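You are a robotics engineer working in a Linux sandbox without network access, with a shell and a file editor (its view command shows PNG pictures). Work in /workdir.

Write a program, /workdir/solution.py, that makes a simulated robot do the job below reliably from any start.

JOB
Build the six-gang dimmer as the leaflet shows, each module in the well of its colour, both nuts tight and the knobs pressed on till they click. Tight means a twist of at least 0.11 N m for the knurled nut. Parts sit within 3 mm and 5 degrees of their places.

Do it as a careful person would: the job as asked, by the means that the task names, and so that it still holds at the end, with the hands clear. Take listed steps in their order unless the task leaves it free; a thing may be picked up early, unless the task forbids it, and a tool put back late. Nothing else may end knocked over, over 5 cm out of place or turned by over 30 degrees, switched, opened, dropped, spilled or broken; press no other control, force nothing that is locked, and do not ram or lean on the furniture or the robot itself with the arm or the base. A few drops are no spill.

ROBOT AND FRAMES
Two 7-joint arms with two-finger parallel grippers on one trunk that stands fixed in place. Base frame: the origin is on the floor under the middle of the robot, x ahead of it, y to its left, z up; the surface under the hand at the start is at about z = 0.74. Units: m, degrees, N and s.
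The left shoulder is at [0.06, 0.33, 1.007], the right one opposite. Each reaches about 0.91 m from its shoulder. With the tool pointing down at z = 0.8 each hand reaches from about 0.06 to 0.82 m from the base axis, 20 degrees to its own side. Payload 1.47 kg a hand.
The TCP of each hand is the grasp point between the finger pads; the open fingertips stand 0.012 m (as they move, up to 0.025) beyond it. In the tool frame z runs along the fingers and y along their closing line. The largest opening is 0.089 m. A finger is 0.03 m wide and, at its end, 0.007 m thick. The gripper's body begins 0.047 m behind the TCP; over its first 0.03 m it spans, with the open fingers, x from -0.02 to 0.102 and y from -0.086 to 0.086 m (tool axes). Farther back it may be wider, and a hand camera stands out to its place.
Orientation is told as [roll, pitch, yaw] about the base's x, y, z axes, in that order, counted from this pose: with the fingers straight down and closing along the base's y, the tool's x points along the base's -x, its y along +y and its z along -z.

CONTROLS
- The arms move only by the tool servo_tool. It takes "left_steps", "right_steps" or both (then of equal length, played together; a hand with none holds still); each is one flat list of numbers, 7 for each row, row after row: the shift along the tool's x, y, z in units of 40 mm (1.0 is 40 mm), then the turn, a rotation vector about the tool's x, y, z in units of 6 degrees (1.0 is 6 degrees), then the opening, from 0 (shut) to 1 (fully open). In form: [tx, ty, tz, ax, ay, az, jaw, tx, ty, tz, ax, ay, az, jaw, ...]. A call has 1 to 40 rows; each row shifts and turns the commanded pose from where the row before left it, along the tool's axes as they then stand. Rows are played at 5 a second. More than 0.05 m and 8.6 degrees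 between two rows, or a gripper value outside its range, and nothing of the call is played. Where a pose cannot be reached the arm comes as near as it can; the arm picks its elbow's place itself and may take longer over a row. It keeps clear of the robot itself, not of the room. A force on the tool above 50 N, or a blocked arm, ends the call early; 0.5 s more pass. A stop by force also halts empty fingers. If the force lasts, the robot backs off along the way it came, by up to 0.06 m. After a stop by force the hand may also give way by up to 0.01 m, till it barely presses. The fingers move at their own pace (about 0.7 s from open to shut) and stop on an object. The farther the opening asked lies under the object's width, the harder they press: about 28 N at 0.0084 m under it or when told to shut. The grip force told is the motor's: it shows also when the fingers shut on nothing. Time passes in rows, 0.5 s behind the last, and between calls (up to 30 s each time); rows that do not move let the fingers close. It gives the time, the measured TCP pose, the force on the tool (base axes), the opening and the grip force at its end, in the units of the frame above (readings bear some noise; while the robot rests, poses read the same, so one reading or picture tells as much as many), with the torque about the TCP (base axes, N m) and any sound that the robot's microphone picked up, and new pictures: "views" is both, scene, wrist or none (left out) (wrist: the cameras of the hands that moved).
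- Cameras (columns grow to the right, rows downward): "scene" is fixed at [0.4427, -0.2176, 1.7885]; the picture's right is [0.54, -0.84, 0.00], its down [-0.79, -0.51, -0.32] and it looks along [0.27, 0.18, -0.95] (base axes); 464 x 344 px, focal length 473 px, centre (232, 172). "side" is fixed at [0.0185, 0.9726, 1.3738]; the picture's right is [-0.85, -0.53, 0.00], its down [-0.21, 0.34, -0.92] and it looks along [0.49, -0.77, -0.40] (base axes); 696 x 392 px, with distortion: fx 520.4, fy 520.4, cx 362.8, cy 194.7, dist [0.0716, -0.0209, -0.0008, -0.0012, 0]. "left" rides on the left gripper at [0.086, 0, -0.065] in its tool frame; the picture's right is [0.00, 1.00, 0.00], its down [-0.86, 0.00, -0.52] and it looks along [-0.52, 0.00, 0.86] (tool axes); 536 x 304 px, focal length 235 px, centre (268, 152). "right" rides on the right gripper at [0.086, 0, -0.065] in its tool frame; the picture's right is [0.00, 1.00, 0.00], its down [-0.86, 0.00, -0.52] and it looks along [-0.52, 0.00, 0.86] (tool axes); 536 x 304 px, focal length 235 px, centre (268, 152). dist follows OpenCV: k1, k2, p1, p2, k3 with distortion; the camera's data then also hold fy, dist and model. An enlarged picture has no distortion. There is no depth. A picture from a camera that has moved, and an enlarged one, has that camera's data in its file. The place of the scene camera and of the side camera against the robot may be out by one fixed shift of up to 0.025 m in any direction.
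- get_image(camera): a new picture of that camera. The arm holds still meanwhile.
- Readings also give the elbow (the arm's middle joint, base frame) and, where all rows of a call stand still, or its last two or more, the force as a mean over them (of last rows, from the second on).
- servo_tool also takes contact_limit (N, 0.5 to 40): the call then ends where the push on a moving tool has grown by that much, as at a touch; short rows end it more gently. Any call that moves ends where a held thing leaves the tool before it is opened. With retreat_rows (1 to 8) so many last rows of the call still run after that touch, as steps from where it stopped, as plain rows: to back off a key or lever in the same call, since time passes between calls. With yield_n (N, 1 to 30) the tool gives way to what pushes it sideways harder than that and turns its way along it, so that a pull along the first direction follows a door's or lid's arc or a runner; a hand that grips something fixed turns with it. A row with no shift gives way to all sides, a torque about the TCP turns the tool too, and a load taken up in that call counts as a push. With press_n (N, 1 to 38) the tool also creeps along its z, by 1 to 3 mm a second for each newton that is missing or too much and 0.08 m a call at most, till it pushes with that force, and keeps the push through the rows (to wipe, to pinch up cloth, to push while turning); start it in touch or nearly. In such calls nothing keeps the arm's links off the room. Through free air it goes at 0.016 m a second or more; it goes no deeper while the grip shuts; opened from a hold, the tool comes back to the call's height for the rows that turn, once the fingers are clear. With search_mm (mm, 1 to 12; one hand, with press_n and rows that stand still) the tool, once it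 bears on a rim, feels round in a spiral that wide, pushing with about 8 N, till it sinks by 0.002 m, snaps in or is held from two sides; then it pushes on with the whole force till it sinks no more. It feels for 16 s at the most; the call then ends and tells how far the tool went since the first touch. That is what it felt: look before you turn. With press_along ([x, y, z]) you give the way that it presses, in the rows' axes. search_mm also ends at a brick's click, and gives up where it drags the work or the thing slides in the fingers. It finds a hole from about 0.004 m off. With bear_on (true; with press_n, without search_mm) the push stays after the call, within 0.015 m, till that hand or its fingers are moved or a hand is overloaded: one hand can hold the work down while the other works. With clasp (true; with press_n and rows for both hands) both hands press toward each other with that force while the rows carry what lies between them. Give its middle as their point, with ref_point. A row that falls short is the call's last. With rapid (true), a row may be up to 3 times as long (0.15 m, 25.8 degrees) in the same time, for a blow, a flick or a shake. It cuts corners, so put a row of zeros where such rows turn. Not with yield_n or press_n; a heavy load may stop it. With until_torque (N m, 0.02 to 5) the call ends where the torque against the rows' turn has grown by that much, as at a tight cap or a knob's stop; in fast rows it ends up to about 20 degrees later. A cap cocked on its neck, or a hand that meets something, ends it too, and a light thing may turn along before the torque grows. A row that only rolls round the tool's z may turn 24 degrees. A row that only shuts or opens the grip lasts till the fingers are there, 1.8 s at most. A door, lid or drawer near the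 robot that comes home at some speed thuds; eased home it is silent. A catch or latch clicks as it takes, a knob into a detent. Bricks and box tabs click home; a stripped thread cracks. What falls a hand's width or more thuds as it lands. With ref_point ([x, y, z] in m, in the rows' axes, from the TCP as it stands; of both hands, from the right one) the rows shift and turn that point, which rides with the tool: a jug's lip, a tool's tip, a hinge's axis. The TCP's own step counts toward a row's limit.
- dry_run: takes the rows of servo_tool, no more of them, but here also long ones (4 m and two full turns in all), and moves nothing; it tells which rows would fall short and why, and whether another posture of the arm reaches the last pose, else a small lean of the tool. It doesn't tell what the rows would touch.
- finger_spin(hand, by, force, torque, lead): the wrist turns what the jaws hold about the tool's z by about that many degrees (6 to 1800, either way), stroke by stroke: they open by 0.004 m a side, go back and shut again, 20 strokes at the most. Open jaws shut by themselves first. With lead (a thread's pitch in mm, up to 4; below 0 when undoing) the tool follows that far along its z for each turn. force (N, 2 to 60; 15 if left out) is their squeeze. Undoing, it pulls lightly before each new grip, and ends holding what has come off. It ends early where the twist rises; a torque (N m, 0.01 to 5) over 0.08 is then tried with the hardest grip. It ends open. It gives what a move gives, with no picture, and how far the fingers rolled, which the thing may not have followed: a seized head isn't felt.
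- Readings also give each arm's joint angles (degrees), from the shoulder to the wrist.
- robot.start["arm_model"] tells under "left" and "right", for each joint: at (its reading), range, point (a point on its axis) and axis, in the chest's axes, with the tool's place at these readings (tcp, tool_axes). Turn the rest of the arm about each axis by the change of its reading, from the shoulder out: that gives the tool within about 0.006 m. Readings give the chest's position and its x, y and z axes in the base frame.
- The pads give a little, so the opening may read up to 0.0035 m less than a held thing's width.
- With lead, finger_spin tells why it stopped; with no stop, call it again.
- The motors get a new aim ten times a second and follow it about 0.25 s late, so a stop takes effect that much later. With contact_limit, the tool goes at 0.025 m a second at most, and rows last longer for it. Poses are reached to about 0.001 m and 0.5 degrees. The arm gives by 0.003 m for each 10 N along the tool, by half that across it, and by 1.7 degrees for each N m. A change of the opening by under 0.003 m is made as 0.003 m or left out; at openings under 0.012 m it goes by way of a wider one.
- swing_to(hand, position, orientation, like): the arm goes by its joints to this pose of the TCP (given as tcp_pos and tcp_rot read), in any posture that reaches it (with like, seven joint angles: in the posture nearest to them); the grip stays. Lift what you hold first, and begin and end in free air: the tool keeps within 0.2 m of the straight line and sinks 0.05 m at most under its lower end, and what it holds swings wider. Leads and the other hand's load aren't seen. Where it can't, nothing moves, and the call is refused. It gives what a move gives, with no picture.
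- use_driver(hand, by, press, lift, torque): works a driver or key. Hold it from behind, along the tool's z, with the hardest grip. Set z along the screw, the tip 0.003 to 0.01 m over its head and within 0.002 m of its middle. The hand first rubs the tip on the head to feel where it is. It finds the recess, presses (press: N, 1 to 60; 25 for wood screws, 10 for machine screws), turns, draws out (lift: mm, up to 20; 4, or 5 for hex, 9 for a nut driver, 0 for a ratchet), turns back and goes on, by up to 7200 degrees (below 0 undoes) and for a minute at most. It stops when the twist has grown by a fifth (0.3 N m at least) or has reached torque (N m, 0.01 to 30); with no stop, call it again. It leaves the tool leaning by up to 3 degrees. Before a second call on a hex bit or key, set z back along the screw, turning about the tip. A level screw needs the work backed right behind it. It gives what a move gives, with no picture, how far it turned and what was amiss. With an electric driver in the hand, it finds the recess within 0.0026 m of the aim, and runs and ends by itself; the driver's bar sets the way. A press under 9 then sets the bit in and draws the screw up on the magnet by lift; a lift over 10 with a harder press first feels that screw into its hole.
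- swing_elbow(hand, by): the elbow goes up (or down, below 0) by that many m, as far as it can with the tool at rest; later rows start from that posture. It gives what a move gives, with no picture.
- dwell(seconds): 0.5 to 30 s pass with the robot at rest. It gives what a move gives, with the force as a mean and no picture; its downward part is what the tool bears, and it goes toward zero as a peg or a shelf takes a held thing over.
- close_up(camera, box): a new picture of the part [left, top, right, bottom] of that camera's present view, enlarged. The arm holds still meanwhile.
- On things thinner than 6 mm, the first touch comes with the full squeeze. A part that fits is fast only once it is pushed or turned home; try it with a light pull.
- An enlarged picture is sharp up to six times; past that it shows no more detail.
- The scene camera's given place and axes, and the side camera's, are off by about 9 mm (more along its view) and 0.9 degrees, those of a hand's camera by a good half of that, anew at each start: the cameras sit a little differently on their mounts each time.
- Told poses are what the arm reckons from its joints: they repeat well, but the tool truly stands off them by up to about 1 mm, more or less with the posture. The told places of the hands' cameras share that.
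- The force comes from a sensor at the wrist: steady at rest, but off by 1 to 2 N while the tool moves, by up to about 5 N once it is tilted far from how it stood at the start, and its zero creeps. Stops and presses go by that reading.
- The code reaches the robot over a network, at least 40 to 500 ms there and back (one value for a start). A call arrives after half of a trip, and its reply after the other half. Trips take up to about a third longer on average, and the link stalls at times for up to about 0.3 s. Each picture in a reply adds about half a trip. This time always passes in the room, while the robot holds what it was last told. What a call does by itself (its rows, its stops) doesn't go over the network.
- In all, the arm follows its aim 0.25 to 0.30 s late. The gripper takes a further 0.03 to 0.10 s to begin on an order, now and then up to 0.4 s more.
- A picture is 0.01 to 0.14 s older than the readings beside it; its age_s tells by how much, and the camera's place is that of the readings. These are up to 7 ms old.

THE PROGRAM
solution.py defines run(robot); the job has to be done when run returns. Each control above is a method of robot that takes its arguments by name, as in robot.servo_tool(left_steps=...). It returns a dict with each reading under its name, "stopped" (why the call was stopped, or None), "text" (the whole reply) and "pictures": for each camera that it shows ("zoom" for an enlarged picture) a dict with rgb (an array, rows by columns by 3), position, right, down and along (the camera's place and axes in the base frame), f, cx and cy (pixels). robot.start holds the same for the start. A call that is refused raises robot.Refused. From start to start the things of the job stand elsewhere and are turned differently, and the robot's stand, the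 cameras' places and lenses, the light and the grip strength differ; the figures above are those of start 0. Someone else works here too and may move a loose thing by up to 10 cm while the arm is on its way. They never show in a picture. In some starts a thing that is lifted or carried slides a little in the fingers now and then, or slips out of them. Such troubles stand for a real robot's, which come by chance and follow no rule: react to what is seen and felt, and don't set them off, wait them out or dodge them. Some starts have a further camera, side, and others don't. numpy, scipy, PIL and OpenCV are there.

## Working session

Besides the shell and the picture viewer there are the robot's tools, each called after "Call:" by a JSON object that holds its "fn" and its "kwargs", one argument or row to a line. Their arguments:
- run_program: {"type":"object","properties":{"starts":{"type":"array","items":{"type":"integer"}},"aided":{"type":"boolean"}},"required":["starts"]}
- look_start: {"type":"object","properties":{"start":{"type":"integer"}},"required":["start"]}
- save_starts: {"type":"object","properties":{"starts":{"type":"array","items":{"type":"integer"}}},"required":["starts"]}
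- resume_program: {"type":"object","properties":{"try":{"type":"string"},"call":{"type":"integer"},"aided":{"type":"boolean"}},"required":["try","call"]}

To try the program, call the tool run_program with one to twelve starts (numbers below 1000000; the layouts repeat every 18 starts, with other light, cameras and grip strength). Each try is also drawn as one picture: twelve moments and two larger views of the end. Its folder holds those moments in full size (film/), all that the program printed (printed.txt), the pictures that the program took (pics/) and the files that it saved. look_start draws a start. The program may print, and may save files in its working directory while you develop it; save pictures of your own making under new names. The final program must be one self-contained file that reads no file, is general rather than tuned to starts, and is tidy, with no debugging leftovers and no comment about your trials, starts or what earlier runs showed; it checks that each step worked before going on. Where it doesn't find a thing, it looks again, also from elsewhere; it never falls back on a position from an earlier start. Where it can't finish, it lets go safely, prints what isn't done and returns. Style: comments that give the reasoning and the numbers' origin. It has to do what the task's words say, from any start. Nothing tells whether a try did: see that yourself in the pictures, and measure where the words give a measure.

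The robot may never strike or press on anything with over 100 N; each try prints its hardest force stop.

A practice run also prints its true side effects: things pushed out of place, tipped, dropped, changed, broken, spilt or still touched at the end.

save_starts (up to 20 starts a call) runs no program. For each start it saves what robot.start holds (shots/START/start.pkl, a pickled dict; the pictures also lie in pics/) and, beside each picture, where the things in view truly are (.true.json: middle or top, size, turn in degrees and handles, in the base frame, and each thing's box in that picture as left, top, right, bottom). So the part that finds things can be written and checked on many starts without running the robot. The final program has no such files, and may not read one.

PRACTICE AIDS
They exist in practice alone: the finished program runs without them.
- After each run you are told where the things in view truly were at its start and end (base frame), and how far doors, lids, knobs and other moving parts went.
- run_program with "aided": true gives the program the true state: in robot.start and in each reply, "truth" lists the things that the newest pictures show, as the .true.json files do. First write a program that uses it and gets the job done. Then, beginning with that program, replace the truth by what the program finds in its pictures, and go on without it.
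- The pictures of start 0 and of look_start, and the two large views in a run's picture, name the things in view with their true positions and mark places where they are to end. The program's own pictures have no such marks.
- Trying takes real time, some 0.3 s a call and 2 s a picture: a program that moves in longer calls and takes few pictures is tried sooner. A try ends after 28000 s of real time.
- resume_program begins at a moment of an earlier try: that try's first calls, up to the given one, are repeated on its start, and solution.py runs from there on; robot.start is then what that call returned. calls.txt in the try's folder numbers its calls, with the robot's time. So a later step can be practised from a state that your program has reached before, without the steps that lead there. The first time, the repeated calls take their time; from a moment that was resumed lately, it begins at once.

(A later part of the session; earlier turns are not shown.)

```bash
cd /workdir; cat src/p2_arm.py src/p3_plan.py
```

```text
from p1_vision import *

# ------------------------------------------------------------------------------------ moving

class Link:
    """The robot's controls, with the newest readings and the sounds heard so far."""

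    def __init__(self, robot):
        self.robot, self.readings, self.sounds = robot, robot.start, []

    def call(self, control, **arguments):
        try:
            reply = getattr(self.robot, control)(**arguments)
        except self.robot.Refused as refusal:
            raise Setback(f"{control} was refused: {refusal}") from refusal
        if "time_s" in reply:
            self.readings = reply
        if reply.get("heard"):
            self.sounds.append(str(reply["heard"]))
        return reply


class Arm:
    """One arm with its gripper and camera."""

    TOOL_AT_ZERO = np.diag([-1.0, 1.0, -1.0])    # the tool's axes at roll, pitch and yaw 0

    def __init__(self, link, name):
        self.link, self.name, self.side = link, name, 1 if name == "left" else -1
        start = link.readings
        self.shoulder = np.add(start["chest position"], start["arm_model"][name]["point"][0])
        self.shift = np.zeros(3)      # added to the told TCP, so that it agrees with the camera's told place
        # Rows start from the commanded pose, which is not told; `aim` keeps track of it.
        self.aim, self.moves_since_doubt = self.measured, 0
        self.opening, self.parked = self.width, False
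        self.held = None              # the pose of the held part in the tool's frame
        self.mount = np.zeros(6)      # the camera's true pose against its told one
        self.box = None               # the box as this arm measures it, so that its own errors cancel
        self.lens = View(self, start["pictures"][name])
        self.camera = self.measured.inverse() @ self.lens.told

    def reading(self, key):
        return self.link.readings[f"{self.name}_{key}"]

    @property
    def measured(self):
        rotation = Rotation.from_euler("xyz", self.reading("tcp_rot"), degrees=True).as_matrix()
        return Pose(self.reading("tcp_pos") + self.shift, rotation @ self.TOOL_AT_ZERO)

    @property
    def width(self):
        return self.reading("grip_width")

    @property
    def holding(self):
        """The fingers are told to go well under a part's width, and get there once it has slipped out."""
        return self.held is not None and self.width > self.opening + 0.003

    @property
    def folded(self):
        """Leaning far or working near can turn the upper arm or forearm over, toward its stop."""
        return max(abs(angle) for angle in self.reading("joint angles")[2:5:2]) > 110

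    def match_readings(self, views):
        """The told TCP and the camera's told place are up to 1 mm at odds; views from all round show how."""
        terms = np.vstack([np.hstack([view.tool.axes, np.eye(3)]) for view in views])
        gaps = np.concatenate([view.told.place - view.tool.place for view in views])
        self.camera.place, shift = np.split(np.linalg.lstsq(terms, gaps, rcond=None)[0], 2)
        self.shift, self.aim = self.shift + shift, Pose(self.aim.place + shift, self.aim.axes)

    def outward(self, place):
        return bearing(place - self.shoulder)

    def facing(self, pose, roll=0.0):
        """The way the camera side faces, as the angle nearest to `roll` degrees off the arm's own line."""
        near = self.outward(pose.place) + roll
        return near + wrap(bearing(pose.axes[:, 1]) + 90 - near)

    def stretch(self, pose):
        """From the shoulder to the wrist, which lies 0.247 behind the TCP and 0.076 off the tool's axis."""
        x, y, z = pose.inverse()(self.shoulder)
        return math.hypot(z + 0.247, math.hypot(x, y) - 0.076)

    def effort(self, pose):
        """How awkward it is to come down to the pose: about 0 to 3, infinite where the arm cannot.

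        The straight arm is 0.649 long; past 130 degrees of roll the last joint nears its stop.
        """
        stretch = max(self.stretch(pose), self.stretch(pose.raised(0.06)))
        roll = abs(self.facing(pose) - self.outward(pose.place))
        return roll / 100 + max(0, stretch - 0.62) / 0.012 if stretch < 0.64 and roll < 130 else math.inf

    def within_reach(self, pose, limit=0.63):
        """The pose, drawn back toward the shoulder as far as needed."""
        for _ in range(10):
            pose = Pose(pose.place - max(0, self.stretch(pose) - limit) * heading(self.outward(pose.place)), pose.axes)
        return pose

    def path(self, start, end, step=0.045, turn_step=8.0):
        """Poses one row apart. The hand turns the way that keeps the last joint off its stops."""
        first, last = self.facing(start), self.facing(end)
        attitude = turn(-first) @ start.axes
        tipping = rotation_vector(attitude.T @ turn(-last) @ end.axes)
        angle = math.hypot(last - first, math.degrees(np.linalg.norm(tipping)))
        count = max(1, math.ceil(max(np.linalg.norm(end.place - start.place) / step, angle / turn_step)))
        return [Pose(start.place + share * (end.place - start.place),
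                     turn(first + share * (last - first)) @ attitude @ Rotation.from_rotvec(share * tipping).as_matrix())
                for share in np.arange(count + 1) / count]

    def play(self, poses, **options):
        """Send the rows from pose to pose; gives why they were stopped, or None."""
        rows = []
        for before, after in zip(poses, poses[1:]):
            step = before.inverse() @ after
            rows.append([*step.place / 0.04, *np.degrees(rotation_vector(step.axes)) / 6, self.opening / FULL_OPENING])
        for first in range(0, len(rows), 40):
            steps = {f"{self.name}_steps": np.ravel(rows[first:first + 40]).tolist()}
            stopped = self.link.call("servo_tool", **steps, **options)["stopped"]
            if self.held and not self.holding:
                self.doubt_aim()
                raise Setback("the part slipped out of the fingers")
            if stopped:
                return stopped
        return None

    def doubt_aim(self):
        self.aim, self.moves_since_doubt = self.measured, 0

    def route(self, corners, step):
        """Poses one row apart through all the corners, bent inward where a straight line leaves the reach."""
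        rough = [pose for start, end in zip(corners, corners[1:]) for pose in self.path(start, end, 0.9 * step)[1:]]
        rough = [corners[0]] + [self.within_reach(pose, 0.641) for pose in rough[:-1]] + [corners[-1]]
        return [corners[0]] + [pose for start, end in zip(rough, rough[1:]) for pose in self.path(start, end, step, 8.4)[1:]]

    def move(self, target, step=0.045, via=()):
        """Go to the target through free air; three still rows let the arm's ringing of 1 mm die down."""
        for attempt in range(3):
            stopped = self.play(self.route([self.aim, *(() if attempt else via), target], step) + [target] * 3)
            if stopped:
                self.doubt_aim()
                raise Setback(stopped)
            error = target.change_to(self.measured)
            if np.linalg.norm(error[:3]) < 0.004 and np.linalg.norm(error[3:]) < 0.025:
                # The tool scatters round its aim by half a millimetre, so only the mean error is believed.
                self.moves_since_doubt += 1
                self.aim = target.nudged(error * max(0.15, 1 / (1 + self.moves_since_doubt)))
                return
            self.doubt_aim()
        raise Setback(f"the {self.name} hand does not get to {np.round(target.place, 3)}")

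    def settle(self, target):
        """Trim the pose in free air till it reads true sideways: each small move scatters anew."""
        for _ in range(4):
            error = target.change_to(self.measured)
            if np.linalg.norm(error[:2]) < 0.0004 and abs(error[2]) < 0.001 and np.linalg.norm(error[3:]) < 0.004:
                return
            self.play([self.aim] + [self.aim.nudged(-0.6 * error)] * 4)
            self.aim = target

    def touch(self, target, limit=4.0, step=0.002):
        """Go slowly toward the target until something is felt; tells whether it was."""
        start = self.aim
        stopped = self.play(self.path(start, target, step), contact_limit=limit)
        way = target.place - start.place
        share = (self.measured.place - start.place) @ way / (way @ way) if stopped else 1
        self.aim = Pose(start.place + share * way, target.axes)
        return bool(stopped)

    def press(self, force, rows=1, **options):
        """Push straight down with that force; tells whether a search ended by itself."""
        stopped = self.play([self.aim] * (rows + 1), press_n=force, press_along=(-UP @ self.aim.axes).tolist(), **options)
        self.doubt_aim()
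        if not stopped:     # the push stays: the commanded pose lies 0.65 mm deeper for each newton
            self.aim = self.aim.raised(-0.00065 * force)
        return bool(stopped)

    def land(self, target, step=0.0015):
        """Down till something bears the hand; gives how far over the target that is."""
        while self.touch(target, step=step):
            first_touch = self.measured.place[2]
            self.press(5, rows=3)     # it may have been only a brush against a chamfer
            if self.measured.place[2] > first_touch - 0.001 or self.aim.place[2] < target.place[2] + 0.001:
                break
        return self.measured.place[2] - target.place[2]

    def set_jaws(self, opening):
        self.opening = min(max(opening, 0), FULL_OPENING)
        self.play([self.aim] * 3)

    def spin(self, by, torque):
        """Screw on what lies between the jaws (M5: 0.8 mm a turn); gives the angle rolled and whether it got tight."""
        facing, last_joint = self.facing(self.aim), self.reading("joint angles")[6]
        reply = self.link.call("finger_spin", hand=self.name, by=by, force=15, torque=torque, lead=0.8)
        self.opening = self.width
        self.doubt_aim()
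        # The last stroke can end anywhere; roll the open hand back the way it came.
        roll = self.side * (self.reading("joint angles")[6] - last_joint)
        back = -roll - wrap(self.facing(self.aim) - facing - roll)
        shares = np.linspace(0, 1, math.ceil(abs(back) / 20) + 1)
        poses = [Pose(self.aim.place, turn(share * back) @ self.aim.axes) for share in shares]
        self.play(poses)
        self.aim = poses[-1]
        if "nothing" in (reply["stopped"] or ""):
            raise Setback("there is no nut between the fingers")
        return reply["fingers rolled"], "twist" in (reply["stopped"] or "")

    def swing(self, target):
        """Go by the joints, into the plain posture: elbow up and wrist not folded over."""
        outward = self.outward(target.place)
        like = [-self.side * outward, 0, 0, 95, 0, 60, self.side * (self.facing(target) - outward)]
        angles = Rotation.from_matrix(target.axes @ self.TOOL_AT_ZERO).as_euler("xyz", degrees=True)
        self.link.call("swing_to", hand=self.name, position=(target.place - self.shift).tolist(),
                       orientation=angles.tolist(), like=like)
        self.aim, self.moves_since_doubt = target, 5

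    def view(self, place=None, radius=None):
        """A picture: all that the camera sees, or enlarged to `radius` round a place."""
        if place is None:
            picture = self.link.call("get_image", camera=self.name)["pictures"][self.name]
        else:
            self.lens.told = self.measured @ self.camera
            size = np.array(self.lens.rgb.shape[1::-1])
            half = size * np.clip(radius * self.lens.scale(place) / size[1], 1 / 12, 1 / 2)    # sharp up to six times
            middle = np.clip(self.lens.project(place), half, size - half)
            box = [round(float(value)) for value in (*(middle - half), *(middle + half))]
            picture = self.link.call("close_up", camera=self.name, box=box)["pictures"]["zoom"]
        return View(self, picture)
from p2_arm import *

# ---------------------------------------------------------------------------------- planning

def block(xs, ys, zs, spacing):
    """Points that fill a block."""
    axes = [np.linspace(low, high, math.ceil((high - low) / spacing) + 1) for low, high in (xs, ys, zs)]
    return np.stack(np.meshgrid(*axes), -1).reshape(-1, 3)


HAND_BODY = np.vstack([
    block((-0.02, 0.102), (-0.086, 0.086), (-0.077, -0.047), 0.016),     # as the robot's data give it
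    block((-0.06, 0.105), (-0.06, 0.06), (-0.16, -0.072), 0.02),         # motor and camera
    block((-0.135, 0.045), (-0.06, 0.06), (-0.31, -0.19), 0.03),         # the wrist's last joints
])


class Grip:
    """A way to hold a part of that width, with the fingers' lowest corner `height` over its foot.

    `tool` is the tool's pose in a frame at the foot whose x is the way the hand faces. `facings`
    count from the part's own x. `inserts` tells whether the part can be fitted with this grip.
    """

    def __init__(self, width, height, lean=0, shift=0.0, facings=range(0, 360, 15), inserts=False, cost=0):
        self.width, self.lean, self.facings, self.inserts = width, lean, facings, inserts
        self.opening = width + 0.012
        self.cost = cost + lean / 20 + abs(shift) / 0.007
        axes, tip = tool_axes(0, lean), fingertip(width)
        # The more the finger leans, the nearer to its corner the part has to be for the pad to cover it.
        place = -axes @ (shift - 0.015 * min(1, lean / 45), 0, tip)
        place[2] = height - (axes @ (-0.015, 0, tip))[2]
        self.tool = Pose(place, axes)
        finger = np.vstack([block((-0.015, 0.015), (self.opening / 2, self.opening / 2 + thickness), (tip - far, tip - near), spacing)
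                            for thickness, near, far, spacing in ((0.007, 0, 0.008, 0.005), (0.012, 0.008, 0.038, 0.008),
                                                                  (0.036, 0.038, 0.075, 0.012))])
        self.points = np.vstack([finger, finger * (1, -1, 1), HAND_BODY])

    def at(self, place, facing):
        return Pose(place, turn(facing)) @ self.tool


def grips(width, height, inserting_lean, **options):
    """Upright first; each 10 degrees of lean add some 40 mm of reach, and a shift gets past a neighbour."""
    ways = [(0, 0.0), (0, 0.007), (0, -0.007), (10, 0.0), (20, 0.0), (35, 0.0), (45, 0.0), (55, 0.0)]
    return [Grip(width, height, lean, shift, inserts=lean <= inserting_lean, **options) for lean, shift in ways]


# In the box there is room for the fingers only at a module's ends, and above the wells' 9 mm walls.
# Its sides, or at the very edge of the reach its shaft, will do to fetch it nearer.
# A nut is spun about the tool's axis, so it is fitted upright.
GRIPS = {
    "module": grips(0.038, 0.016, 20, facings=(0, 180)) + grips(0.027, 0.016, -1, facings=(90, 270))
    + [Grip(0.006, 0.037, lean, cost=2) for lean in (20, 45, 55)],
    "knob": grips(0.024, 0.004, 20),
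    "nut": grips(0.018, 0.003, 0),
}
# The plate is wider than the hand opens: a corner of each finger goes 5 mm into its two middle holes.
PLATE_GRIP = Grip(0.051, -0.005, 45, facings=(0, 180))

# Solids are upright prisms: (middle, half length, half width, rounding, top) in their owner's frame.
SOLIDS = {
    "module": [((0, 0), 0.0135, 0.019, 0, 0.03), ((0, 0), 0, 0, 0.005, 0.045)],
    "knob": [((0, 0), 0, 0, 0.012, 0.016)],
    "nut": [((0, 0), 0, 0, 0.009, 0.0135)],
    "plate": [((0, 0), PLATE_SIZE / 2, PLATE_SIZE / 2, 0, 0)],
    "rest": [((0, 0), 0.057, 0.05, 0, 0)],
    # Walls, what is fitted inside, lugs, and the conduit's stub (at either of its two possible places).
    "box": [((0, 0), 0.069, 0.069, 0, 0.031), ((0, 0), 0.07, 0.042, 0, 0.051), ((0, 0), 0.091, 0.011, 0, 0.002),
            ((-0.03, -0.075), 0.011, 0.01, 0, 0.024), ((0.03, 0.075), 0.011, 0.01, 0, 0.024)],
}


def distance(points, things):
    """How near the points come to any of the (kind, pose) things."""
    nearest = 1.0
    for kind, pose in things:
        local = pose.inverse()(points)
        for middle, half_length, half_width, rounding, top in SOLIDS[kind]:
            beside = np.linalg.norm(np.maximum(abs(local[:, :2] - middle) - (half_length, half_width), 0), axis=1)
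            nearest = np.hypot(np.maximum(beside - rounding, 0), np.maximum(local[:, 2] - top, 0)).min(initial=nearest)
    return nearest


class Slot:
    """A part's place in the dimmer: where its foot comes to rest in the box's frame as it is set on."""

    def __init__(self, kind, foot, colour=None):
        self.kind, self.foot, self.colour = kind, foot, colour
        self.filled = self.done = False       # the part is set on; it is seated, tight or clicked

    def takes(self, part):
        return (self.kind, self.colour) == (part.kind, part.colour)

    def seat(self, arm, facing):
        return arm.box @ Pose(self.foot, turn(facing))


class Plan:
    """Which arm takes a part and how, and into which slot (facing `landing` from the box's x), if any."""

    def __init__(self, cost, arm, part, grip, facing, slot=None, landing=None):
        self.cost, self.arm, self.part, self.grip, self.facing = cost, arm, part, grip, facing
        self.slot, self.landing = slot, landing

    @property
    def tool(self):
        return self.grip.at(self.part.place, self.facing)


def landings(arm, grip, slots):
    """(effort, slot, facing) of the ways to the slots; the fingers have room only between the two rows."""
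    ways = [(arm.effort(slot.seat(arm, facing) @ grip.tool), slot, facing) for slot in slots for facing in (0, 180)]
    return [way for way in ways if grip.inserts and way[0] < math.inf]


class Bench:
    """What is known to stand on the table."""

    def __init__(self):
        self.fixtures, self.parts, self.leaflet, self.table = {}, [], None, None

    def leaflet_distance(self, points):
        """The leaflet leans back by 30 degrees and is 0.27 high; its place is known to about 12 mm."""
        if self.leaflet is None:
            return 1.0
        pose, width = self.leaflet
        x, y, z = pose.inverse()(points).T
        return np.max([z * 0.5 - x * 0.866, abs(y) - width / 2, z - 0.27], 0).min() - 0.012

    def clearance(self, points, without=()):
        things = [thing for thing in self.fixtures.items() if thing[0] not in without]
        things += [(part.kind, part.pose) for part in self.parts if part not in without]
        return min(distance(points[points[:, 2] < CARRY_HEIGHT], things), self.leaflet_distance(points))

    def note(self, view):
        """Take in the parts that a wide view shows on the open table."""
        for seen in detect_parts(view):
            spot = seen.place[None]
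            if seen.slant > 1 or BENCH.read(self.table, seen.place) < 0.008 \
                    or distance(spot, self.fixtures.items()) < 0.007 or self.leaflet_distance(spot) < -0.01:
                continue
            known = min(self.parts, key=lambda part: apart(part.place, seen.place), default=None)
            if known is None or apart(known.place, seen.place) > (0.026 if known.kind == "module" else 0.018):
                self.parts.append(seen)
            elif (known.kind, known.colour) == (seen.kind, seen.colour):
                if seen.slant < max(known.slant, 0.6):
                    known.pose, known.slant = seen.pose, seen.slant
            elif known.kind == "knob":      # half hidden, a module's or nut's bright top passes for one
                self.parts[self.parts.index(known)] = seen

    def plan(self, arms, parts, slots):
        """The cheapest way to take one of the parts that keeps 2 mm from all else, or None."""
        options = []
        for arm, part in itertools.product(arms, parts):
            for grip in GRIPS[part.kind]:
                # A part that this grip cannot fit is first set down at a better place, which takes as long again.
                ways = landings(arm, grip, [slot for slot in slots if slot.takes(part)])
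                cost, slot, landing = min(ways, key=lambda way: way[0], default=(4, None, None))
                cost += grip.cost + 3 * part.failures + 0.5 * arm.parked
                for facing in np.add(grip.facings, part.pose.yaw):
                    effort = arm.effort(grip.at(part.place, facing))
                    if effort < math.inf:
                        options.append(Plan(cost + effort, arm, part, grip, facing, slot, landing))
        best = None
        for option in sorted(options, key=lambda option: option.cost):
            if best and option.cost > best.cost:
                break
            clearance = self.clearance(option.tool(option.grip.points), [option.part])
            option.cost += max(0, 0.007 - clearance) / 0.002
            if clearance > 0.002 and (best is None or option.cost < best.cost):
                best = option
        return best

    def free_spot(self, plan, taker):
        """Place and facing, nearest to where the part was, to set it down for `taker` to take it upright."""
        arm, origin = plan.arm, plan.part.place
        roll = wrap(plan.facing - arm.outward(origin))
        spots = sorted(block((0.4, 0.74), (-0.5, 0.5), (TABLE, TABLE), 0.02), key=lambda spot: apart(spot, origin))
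        for room, spot in itertools.product((0.06, 0.04), spots):
            if 0.4 < apart(spot, taker.shoulder) < 0.64 and self.clearance(spot[None]) > room \
                    and apart(spot, arm.box.place) > 0.1 + room and BENCH.read(self.table, spot) > 0.08:
                for facing in arm.outward(spot) + np.array([roll, 0, 45, -45]):
                    tool = plan.grip.at(spot, facing)
                    if arm.effort(tool) < math.inf and self.clearance(tool(plan.grip.points)) > 0.008:
                        return spot, facing
        raise Setback("there is no free spot on the table")
```

```bash
cd /workdir; cat src/p4_job.py
```

```text
from p3_plan import *

# ----------------------------------------------------------------------------------- the job

# Heights from the wells' floors: where a part's foot comes to rest when set on, and where it
# would stop if it missed (a well's wall, a stud's tip, a shaft's tip).
SET_ON = {"module": -0.0005, "nut": 0.038, "knob": 0.035}
ENTRY = {"module": 0.009, "nut": 0.0417, "knob": 0.045}


class Job:
    def __init__(self, robot):
        self.link = Link(robot)
        self.arms = [Arm(self.link, name) for name in ("left", "right")]
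        self.bench = Bench()
        self.slots = []
        self.surveys = 0
        self.plate_fitted = False
        self.in_doubt = False         # a part has gone astray, or is not where it should be
        self.checked = set()          # the kinds whose slots were all seen to be filled

    # --- getting about

    def rise(self, arm):
        """Straight up, till the fingers and what they hold pass over everything."""
        lowest = arm.aim([(x, 0, fingertip(arm.width)) for x in (-0.015, 0.015)])[:, 2].min()
        if arm.held:
            lowest = min(lowest, (arm.aim @ arm.held).place[2])
        if lowest < CARRY_HEIGHT - 0.004:
            arm.move(arm.aim.raised(CARRY_HEIGHT - lowest), step=0.015)

    def travel(self, arm, target):
        """To a pose above the kit, round the leaflet if need be, with the other arm out of the way."""
        for other in self.arms:
            if other is not arm and not other.parked:
                self.park(other)
        if arm.folded and not arm.held:
            self.park(arm)
        self.rise(arm)
        arm.parked = False
        for back in (0, 0.05, 0.1, 0.15, 0.2):
            corners = [Pose(pose.place - (back, 0, 0), pose.axes) for pose in (arm.aim, target)]
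            if back == 0.2 or all(self.bench.leaflet_distance(pose(HAND_BODY)) > 0.002 for pose in arm.path(*corners)[1:-1]):
                arm.move(target, via=corners if back else ())
                return

    def park(self, arm):
        home = Pose((0.42, 0.45 * arm.side, 1.0), tool_axes(0))
        if not arm.parked and arm.aim.place[2] < 1.0:
            self.rise(arm)
            arm.move(arm.within_reach(Pose(arm.aim.place - (max(0, arm.aim.place[0] - 0.6), 0, 0), arm.aim.axes).raised(0.08)))
        arm.swing(home)
        arm.parked = True

    def look(self, arm, place, facing, lean, where):
        """Bring the hand to where it has `place` at that point of its own frame, or as near as it can."""
        axes = tool_axes(facing, lean)
        pose = arm.within_reach(Pose(place - axes @ where, axes))
        while self.bench.leaflet_distance(pose(HAND_BODY)) < 0.002:
            pose = Pose(pose.place - (0.02, 0, 0), axes)
        self.travel(arm, pose)

    def look_round(self, arm, place, radius):
        """Enlarged views of a place: from the near side, from above, and from beyond it to the left and right."""
        arm.opening, facing, views = FULL_OPENING, arm.outward(place), []
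        for out, across in ((-0.14, 0), (0, 0), (0.06, 0.13), (0.06, -0.13)):
            lean = min(55, CAMERA_PITCH - math.degrees(math.atan2(out, 0.2)))
            self.look(arm, place + turn(facing) @ (out, across, 0.2), facing, lean, arm.camera.place)
            views.append(arm.view(place, radius))
        return views

    # --- finding things

    def survey(self):
        """Wide views of all the table from straight above; each survey takes other viewpoints."""
        shift_x, shift_y = ((0, 0), (0.11, 0.1), (0.04, -0.09))[self.surveys % 3]
        self.surveys += 1
        views = []
        for arm in self.arms:
            arm.opening = 0.02
            for x, y in ((0.41, 0.15), (0.73, 0.12), (0.73, 0.4), (0.41, 0.42)):
                place = (min(x + shift_x, 0.76), arm.side * (y + shift_y), 1.0)
                self.travel(arm, arm.within_reach(Pose(place, tool_axes(0, CAMERA_PITCH))))
                views.append(arm.view())
        return views

    def calibrate(self, arm, box):
        """Find the camera's mount error and the box together, from views all round the hand's axis."""
        arm.opening, sightings = 0.06, []
        for roll, lean, depth in ((0, CAMERA_PITCH, 0.13), (100, 0, 0.14), (100, 0, 0.24), (20, 0, 0.14),
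                                  (-110, 0, 0.24), (-60, 0, 0.22), (-60, 0, 0.13)):
            self.look(arm, box.place, arm.outward(box.place) + arm.side * roll, lean, (0, 0, depth))
            view = arm.view(box.place, 0.085)
            score, rough = detect_box(view)
            if score > 0.05:
                rough = Pose(rough.place, turn(box.yaw + wrap(rough.yaw - box.yaw, 180)))
                pose, quality = fit("box", view, rough, (0.01, 0.01, 0.01, 0.02, 0.02, 0.1), 0.008)
                if quality > 0.75:
                    sightings.append((view, pose))
        if len(sightings) < 5:
            raise Setback("the box is not seen well enough")
        mount, box, unexplained = solve_mount(sightings, box)
        if unexplained > 0.0008:
            raise Setback("the views of the box disagree")
        arm.mount, arm.box = mount, box
        return [view for view, _ in sightings]

    def learn_bench(self):
        """Find the box and the colours of its wells, the plate, the leaflet and the parts."""
        views = self.survey()
        score, plate = max(map(detect_plate, views), key=lambda found: found[0])
        if score < 0.4:
            raise Setback("the plate is not in view")
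        self.bench.leaflet = detect_leaflet(views, plate)
        boxes = [found for found in map(detect_box, views) if apart(found[1].place, plate.place) > 0.1]
        score, box = max(boxes, key=lambda found: found[0], default=(0, None))
        if score < 0.08:
            raise Setback("the box is not in view")
        box_views = [view for arm in self.arms[::-1] for view in self.calibrate(arm, box)]
        colours = [max(COLOURS, key=lambda name: sum(
            sample(view.colour(name), view.project(view.arm.box(well))[None, None]).item() for view in box_views))
            for well in WELLS]
        for arm in self.arms:
            arm.match_readings([view for view in views + box_views if view.arm is arm])
        # Now that the cameras are calibrated the same pictures give true places.
        plate = max(map(detect_plate, views), key=lambda found: found[0])[1]
        self.bench.fixtures = {"box": self.arms[0].box, "plate": plate, "rest": plate}
        self.bench.leaflet, self.bench.table = detect_leaflet(views, plate), detect_table(views)
        for view in views:
            self.bench.note(view)
        self.slots = [Slot("module", well + UP * SET_ON["module"], colour) for well, colour in zip(WELLS, colours)]
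        self.slots += [Slot(kind, place + UP * SET_ON[kind]) for kind, places in (("nut", STUDS), ("knob", WELLS)) for place in places]

    def recount(self):
        """Find all loose parts anew."""
        views, self.bench.parts = self.survey(), []
        for view in views:
            self.bench.note(view)

    def sits(self, arm, slot):
        """Whether an enlarged picture shows the slot's part upright at its place."""
        seat = slot.seat(arm, 0)
        if slot.kind == "module":
            view = arm.view(seat((0, 0, 0.03)), 0.03)
            pose, quality = fit("module", view, seat, (0.003, 0.003, 0.004, 0.03, 0.03, 0.05), 0.004)
            rim = view.project(pose(rectangle(0.0225, 0.015, (0, 0, 0.03))))
            # One that is caught on the walls stands 9 mm too high, or tilted.
            return quality > 0.5 and np.linalg.norm(pose.place - seat.place) < 0.004 and pose.tilt < 4 \
                and slot.colour == max(COLOURS, key=lambda name: sample(view.colour(name), rim[None]).sum())
        view = arm.view(seat((0, 0, 0.01)), 0.03)
        starts = [seat] if slot.kind == "knob" else [seat, seat.raised(PLATE_SEAT - SET_ON["nut"])]
        fits = [fit(slot.kind, view, start, (0.003, 0.003, 0, 0, 0, 0), 0.004) for start in starts]
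        return any(quality > 0.5 and apart(pose.place, seat.place) < 0.003 for pose, quality in fits)

    def check_slots(self, kind):
        """See which of that kind's slots hold their part; an empty one is looked at from three sides."""
        arm = min(self.arms, key=lambda arm: apart(arm.shoulder, arm.box.place) + 0.1 * arm.parked)
        empty = [slot for slot in self.slots if slot.kind == kind]
        for slot in empty:
            slot.filled = False
        arm.opening = 0.06
        for roll in (0, 90, -90):
            self.look(arm, arm.box((0, 0, 0.03)), arm.outward(arm.box.place) + roll, 0, (0.02, 0, 0.13))
            for slot in empty:
                slot.filled = self.sits(arm, slot)
            empty = [slot for slot in empty if not slot.filled]
            if not empty:
                self.checked.add(kind)
                break
        for slot in self.slots:
            slot.done = slot.filled and (slot.done or slot.kind == "module")

    def take_stock(self, kind):
        """Find out anew where every part is."""
        self.check_slots(kind)
        self.recount()
        self.in_doubt = False

    def inspect(self, plan):
        """Look at the part from near by, and at its neighbours: someone may have moved any of them."""
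        arm, part = plan.arm, plan.part
        arm.opening = plan.grip.opening
        self.look(arm, part.place, plan.facing, min(plan.grip.lean, 35), (0.02, 0, 0.12))
        self.bench.note(arm.view())
        view = arm.view(part.place + UP * 0.015, 0.036)
        module = part.kind == "module"
        start = match_module(view, part.colour, part.place)[1] if module else part.pose
        pose, quality = fit(part.kind, view, start, (0.005, 0.005, 0, 0, 0, 0.1 * module), 0.005)
        if quality < 0.5:
            self.bench.parts.remove(part)
            raise Setback(f"there is no {part.kind} at {np.round(part.place[:2], 2)}")
        part.pose, part.slant = pose, 0.0

    # --- handling

    def take(self, plan):
        arm, grip = plan.arm, plan.grip
        arm.opening = grip.opening
        self.travel(arm, plan.tool.raised(CARRY_HEIGHT - TABLE))
        if arm.touch(plan.tool, limit=5, step=0.004):
            raise Setback(f"the fingers met something beside the {plan.part.kind}")
        arm.set_jaws(grip.width - 0.01)       # 8.4 mm under its width give the full squeeze
        if not grip.width - 0.004 < arm.width < grip.width + 0.002:
            raise Setback(f"the fingers did not find the {plan.part.kind}")
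        x, _, z = arm.measured.inverse()(plan.part.place)      # the fingers have centred it along y
        arm.held = Pose((x, 0, z), grip.tool.axes.T)
        self.see_held(arm, plan.part.kind, (0.003, 0.0003, 0, 0, 0, 0))

    def release(self, arm, room=0.007):
        arm.held = None
        arm.set_jaws(arm.width + room)
        self.rise(arm)

    def set_down(self, plan, taker):
        """Put the held part on a free spot of the table."""
        arm, part = plan.arm, plan.part
        spot, facing = self.bench.free_spot(plan, taker)
        tool = Pose(spot, turn(facing)) @ arm.held.inverse()
        self.travel(arm, tool.raised(CARRY_HEIGHT - TABLE))
        arm.touch(tool.raised(0.008), step=0.004) or arm.touch(tool.raised(-0.002), limit=3)
        part.pose = Pose(spot, turn(part.pose.yaw + facing - plan.facing))
        self.bench.parts.append(part)
        self.release(arm, 0.012)

    def see_held(self, arm, kind, spread, reach=0.005):
        """Look how the part sits in the fingers; gives how much lower that is than was thought."""
        expected = arm.measured @ arm.held
        view = arm.view(expected((0, 0, 0.012)), 0.07 if kind == "plate" else 0.028)
        pose, quality = fit(kind, view, expected, spread, reach)
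        if quality < 0.4:
            return 0.0
        arm.held = arm.measured.inverse() @ pose
        return expected.place[2] - pose.place[2]

    def insert(self, plan):
        """Set the held part into its well, or onto its stud or shaft."""
        arm, kind = plan.arm, plan.slot.kind
        seat, lead_in = plan.slot.seat(arm, plan.landing), ENTRY[kind] - SET_ON[kind]
        tool = seat @ arm.held.inverse()
        self.travel(arm, tool.raised(CARRY_HEIGHT - seat.place[2]))
        if kind == "nut":
            # The arm's own reckoning cannot tell 3.7 mm of lead-in for sure: feel the plate beside the stud first.
            beside = Pose(tool.place + 0.016 * heading(bearing(arm.box.place - seat.place)), tool.axes)
            arm.move(beside.raised(lead_in + 0.008), step=0.015)
            tool = tool.raised(arm.land(beside.raised(PLATE_SEAT - SET_ON[kind] - 0.005)) - 0.005)
            arm.move(arm.aim.raised(0.014), step=0.007)
            arm.move(tool.raised(lead_in + 0.004))
        else:
            arm.touch(tool.raised(lead_in + 0.004), step=0.004)
        height = arm.land(tool.raised(-0.004)) - 0.004
        if height > lead_in / 2 and kind != "nut":
            # Either it stands on the rim, or it is in and has slid down in the fingers on the way.
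            height -= self.see_held(arm, kind, (0, 0.0003, 0.005, 0, 0, 0), 0.009)
        if height > lead_in / 2:
            rim = arm.measured.place[2]
            if not arm.press(8, search_mm=4) or arm.measured.place[2] > rim - height + lead_in / 2:
                raise Setback(f"the {kind} does not go in")

    def feel_top(self, arm, place, facing, lean):
        """Set the shut fingertips on the top expected at `place`; gives how much higher it is."""
        tool = Grip(0, 0, lean, shift=0.015 * (lean / 45 - 1) * (lean > 0)).at(place, facing)
        self.travel(arm, tool.raised(CARRY_HEIGHT - place[2] + 0.004))
        arm.set_jaws(0)
        if not arm.touch(tool.raised(-0.005), limit=3, step=0.0015):
            raise Setback("nothing is felt where the part was set on")
        return arm.measured.place[2] - tool.place[2]

    def seat_module(self, plan):
        self.release(plan.arm, 0.006)
        if not self.sits(plan.arm, plan.slot):
            raise Setback(f"no {plan.slot.colour} module is seen in its well")

    def tighten_nut(self, plan):
        """Run the nut down its 5.5 mm of thread (some seven turns) and tighten it."""
        arm = plan.arm
        face = plan.slot.seat(arm, plan.landing).raised(PLATE_SEAT - SET_ON["nut"])
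        low = face @ Grip(0.018, 0.0025).tool
        if not arm.held:
            arm.opening = plan.grip.opening
            self.travel(arm, low.raised(CARRY_HEIGHT - face.place[2]))
            arm.touch(low)
        arm.held, total, tight = None, 0, False
        while not tight and total < 3600:
            # The job asks for 0.11 N m; a weak grip that slips under 0.13 may still bring up a little more than that.
            rolled, tight = arm.spin(900 if total else 360, 0.13 if total < 2900 else 0.115)
            total += max(rolled, 90)
            # The hand lags behind the sinking nut, so go on with the fingertips just over the plate.
            arm.touch(low, step=0.001)
        if not tight:
            raise Setback("the nut does not get tight")
        arm.spin(60, 0.17)      # for a margin; the pads slip at about this twist
        if abs(self.feel_top(arm, face((0, 0, 0.0135)), face.yaw, 0)) > 0.0025:
            raise Setback("the nut is not down on the plate")

    def click_knob(self, plan):
        """The click takes about 18 N, at which the knob slides in the grip: so push on its top."""
        arm = plan.arm
        top = plan.slot.seat(arm, plan.landing).raised(0.016)
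        heard = len(self.link.sounds)
        if arm.held:
            self.release(arm)
        self.feel_top(arm, top.place, top.yaw, plan.grip.lean)
        for force in (26, 36):
            arm.press(force, rows=8)
            if len(self.link.sounds) > heard:
                return
        raise Setback("the knob does not click")

    def handle(self, parts, slots):
        """Bring the handiest of the parts into one of the slots, or else nearer to them."""
        plan = self.bench.plan(self.arms, parts, slots)
        if plan is None:
            self.in_doubt = True
            raise Setback("no part that is needed can be taken")
        arm, part = plan.arm, plan.part
        part.failures += 1
        self.inspect(plan)
        plan = self.bench.plan([arm], [part], slots)
        if plan is None:
            raise Setback(f"there is no room to grip the {part.kind}")
        self.take(plan)
        self.bench.parts.remove(part)
        self.in_doubt = True      # till the part is known to be in its new place
        if not plan.slot:
            own = [slot for slot in slots if slot.takes(part)]
            takers = [each for each in self.arms if any(landings(each, grip, own) for grip in GRIPS[part.kind])]
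            self.set_down(plan, arm if arm in takers or not takers or plan.grip.lean > 20 else takers[0])
            part.failures, self.in_doubt = part.failures - 1, False
            return
        try:
            self.insert(plan)
        except Setback:
            if arm.holding:
                self.set_down(plan, arm)
            raise
        self.finish(plan)

    def finish(self, plan):
        """Make fast the part that is set on."""
        self.in_doubt = True
        {"module": self.seat_module, "nut": self.tighten_nut, "knob": self.click_knob}[plan.slot.kind](plan)
        plan.slot.filled = plan.slot.done = True
        self.in_doubt = False

    def fit_next(self, kind):
        """One step on with that kind of part."""
        slots = [slot for slot in self.slots if slot.kind == kind and not slot.done]
        loose = [slot for slot in slots if slot.filled]
        if self.in_doubt:
            self.take_stock(kind)
        elif not slots:
            self.check_slots(kind)
            self.in_doubt = kind not in self.checked
        elif loose:
            plans = [Plan(effort + grip.cost, arm, None, grip, None, slot, landing) for arm in self.arms
                     for grip in GRIPS[kind] for effort, slot, landing in landings(arm, grip, loose)]
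            self.finish(min(plans, key=lambda plan: plan.cost))
        else:
            self.handle([part for part in self.bench.parts if any(slot.takes(part) for slot in slots)], slots)

    def finished(self, kind):
        return kind in self.checked and all(slot.done for slot in self.slots if slot.kind == kind)

    def under_plate(self):
        """Parts so near the box that the fitted plate would overhang the fingers' way to them."""
        return [part for part in self.bench.parts if part.kind != "module"
                and abs(self.bench.fixtures["box"].inverse()(part.place)[:2]).max() < PLATE_SIZE / 2 + 0.018]

    def see_plate(self, arm, facing):
        """The plate's full pose, from a new look at where it was last."""
        last = self.bench.fixtures["plate"]
        arm.opening = 0.053
        self.look(arm, last.place, facing, 45, (-0.043, 0, 0.15))
        score, rough = detect_plate(arm.view(), last.place[2])
        if score < 0.4:
            raise Setback("the plate is not in view")
        view = arm.view(rough.place, 0.11)
        rough = Pose(rough.place, turn(facing + wrap(rough.yaw - facing, 180)))
        pose, quality = fit("plate", view, rough, (0.005, 0.005, 0.005, 0.01, 0.01, 0.1))
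        self.bench.fixtures["plate"] = pose if quality > 0.5 else rough
        if quality < 0.5:
            raise Setback("the plate is not seen well enough")
        return pose

    def fit_plate(self):
        plate, grip = self.bench.fixtures["plate"], PLATE_GRIP
        ways = [(arm.effort(grip.at(plate.place, plate.yaw + facing)) + arm.effort(grip.at(arm.box((0, 0, 0.05)), arm.box.yaw + landing)),
                 arm, plate.yaw + facing, landing) for arm in self.arms for facing in grip.facings for landing in grip.facings]
        _, arm, facing, landing = min(ways, key=lambda way: way[0])
        plate = self.see_plate(arm, facing)
        tool = plate @ grip.tool
        self.travel(arm, tool.raised(0.035))
        if not arm.touch(tool.raised(0.008), step=0.004):
            arm.settle(tool.raised(0.008))
        # The corners bottom in the holes 6.2 mm deep; they need a little play there to close in.
        if not arm.touch(tool.raised(-0.004), limit=2.5, step=0.001) or arm.measured.place[2] > tool.place[2] + 0.002:
            raise Setback("the fingers did not find the plate's holes")
        arm.move(arm.aim.raised(0.0012))
        arm.set_jaws(0.04)
        if not 0.044 < arm.width < 0.051:
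            raise Setback("the fingers did not grip the plate")
        arm.held = arm.measured.inverse() @ plate
        arm.move(arm.aim.raised(0.045), step=0.01)
        seat = arm.box @ Pose(UP * PLATE_SEAT, turn(landing))
        self.travel(arm, seat.raised(0.045) @ arm.held.inverse())
        self.see_held(arm, "plate", (0.002, 0.002, 0.002, 0.03, 0.03, 0.03))
        # The corners meet the middle shafts' tips 17.5 mm over the seat; from there the plate drops onto the studs.
        tool = seat.raised(0.0185) @ arm.held.inverse()
        if not arm.touch(tool, step=0.003):
            arm.settle(tool)
        self.bench.fixtures["plate"] = seat
        self.release(arm, 0.005)
        plate = self.see_plate(arm, seat.yaw)
        if apart(plate.place, seat.place) > 0.004 or plate.place[2] > seat.place[2] + 0.0045 or plate.tilt > 2:
            raise Setback("the plate is not seated")
        self.plate_fitted = True

    # --- the whole

    def next_step(self):
        """What the leaflet has next, or None when all is done."""
        if not self.slots:
            return self.learn_bench
        if not self.finished("module"):
            return lambda: self.fit_next("module")
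        if not self.plate_fitted:
            return (lambda: self.handle(self.under_plate(), [])) if self.under_plate() else self.fit_plate
        for kind in ("nut", "knob"):
            if not self.finished(kind):
                return lambda: self.fit_next(kind)
        return None

    def let_go(self):
        """Empty the hands where they are, and lift them clear."""
        for arm in self.arms:
            if not arm.parked:
                self.release(arm)

    def build(self):
        for arm in self.arms:
            self.park(arm)
        setbacks = 0
        while (step := self.next_step()) and setbacks < 6:
            try:
                step()
            except Setback as setback:
                print(f"{self.link.readings['time_s']:.0f} s: {setback}")
                setbacks += 1
                self.let_go()
        for arm in self.arms:
            self.park(arm)
        left = [" ".join(filter(None, (slot.colour, slot.kind))) for slot in self.slots if not slot.done]
        left += [] if self.plate_fitted else ["faceplate"]
        print("Not fitted: " + ", ".join(left) if left else "The dimmer is built.")


def run(robot):
    Job(robot).build()
```

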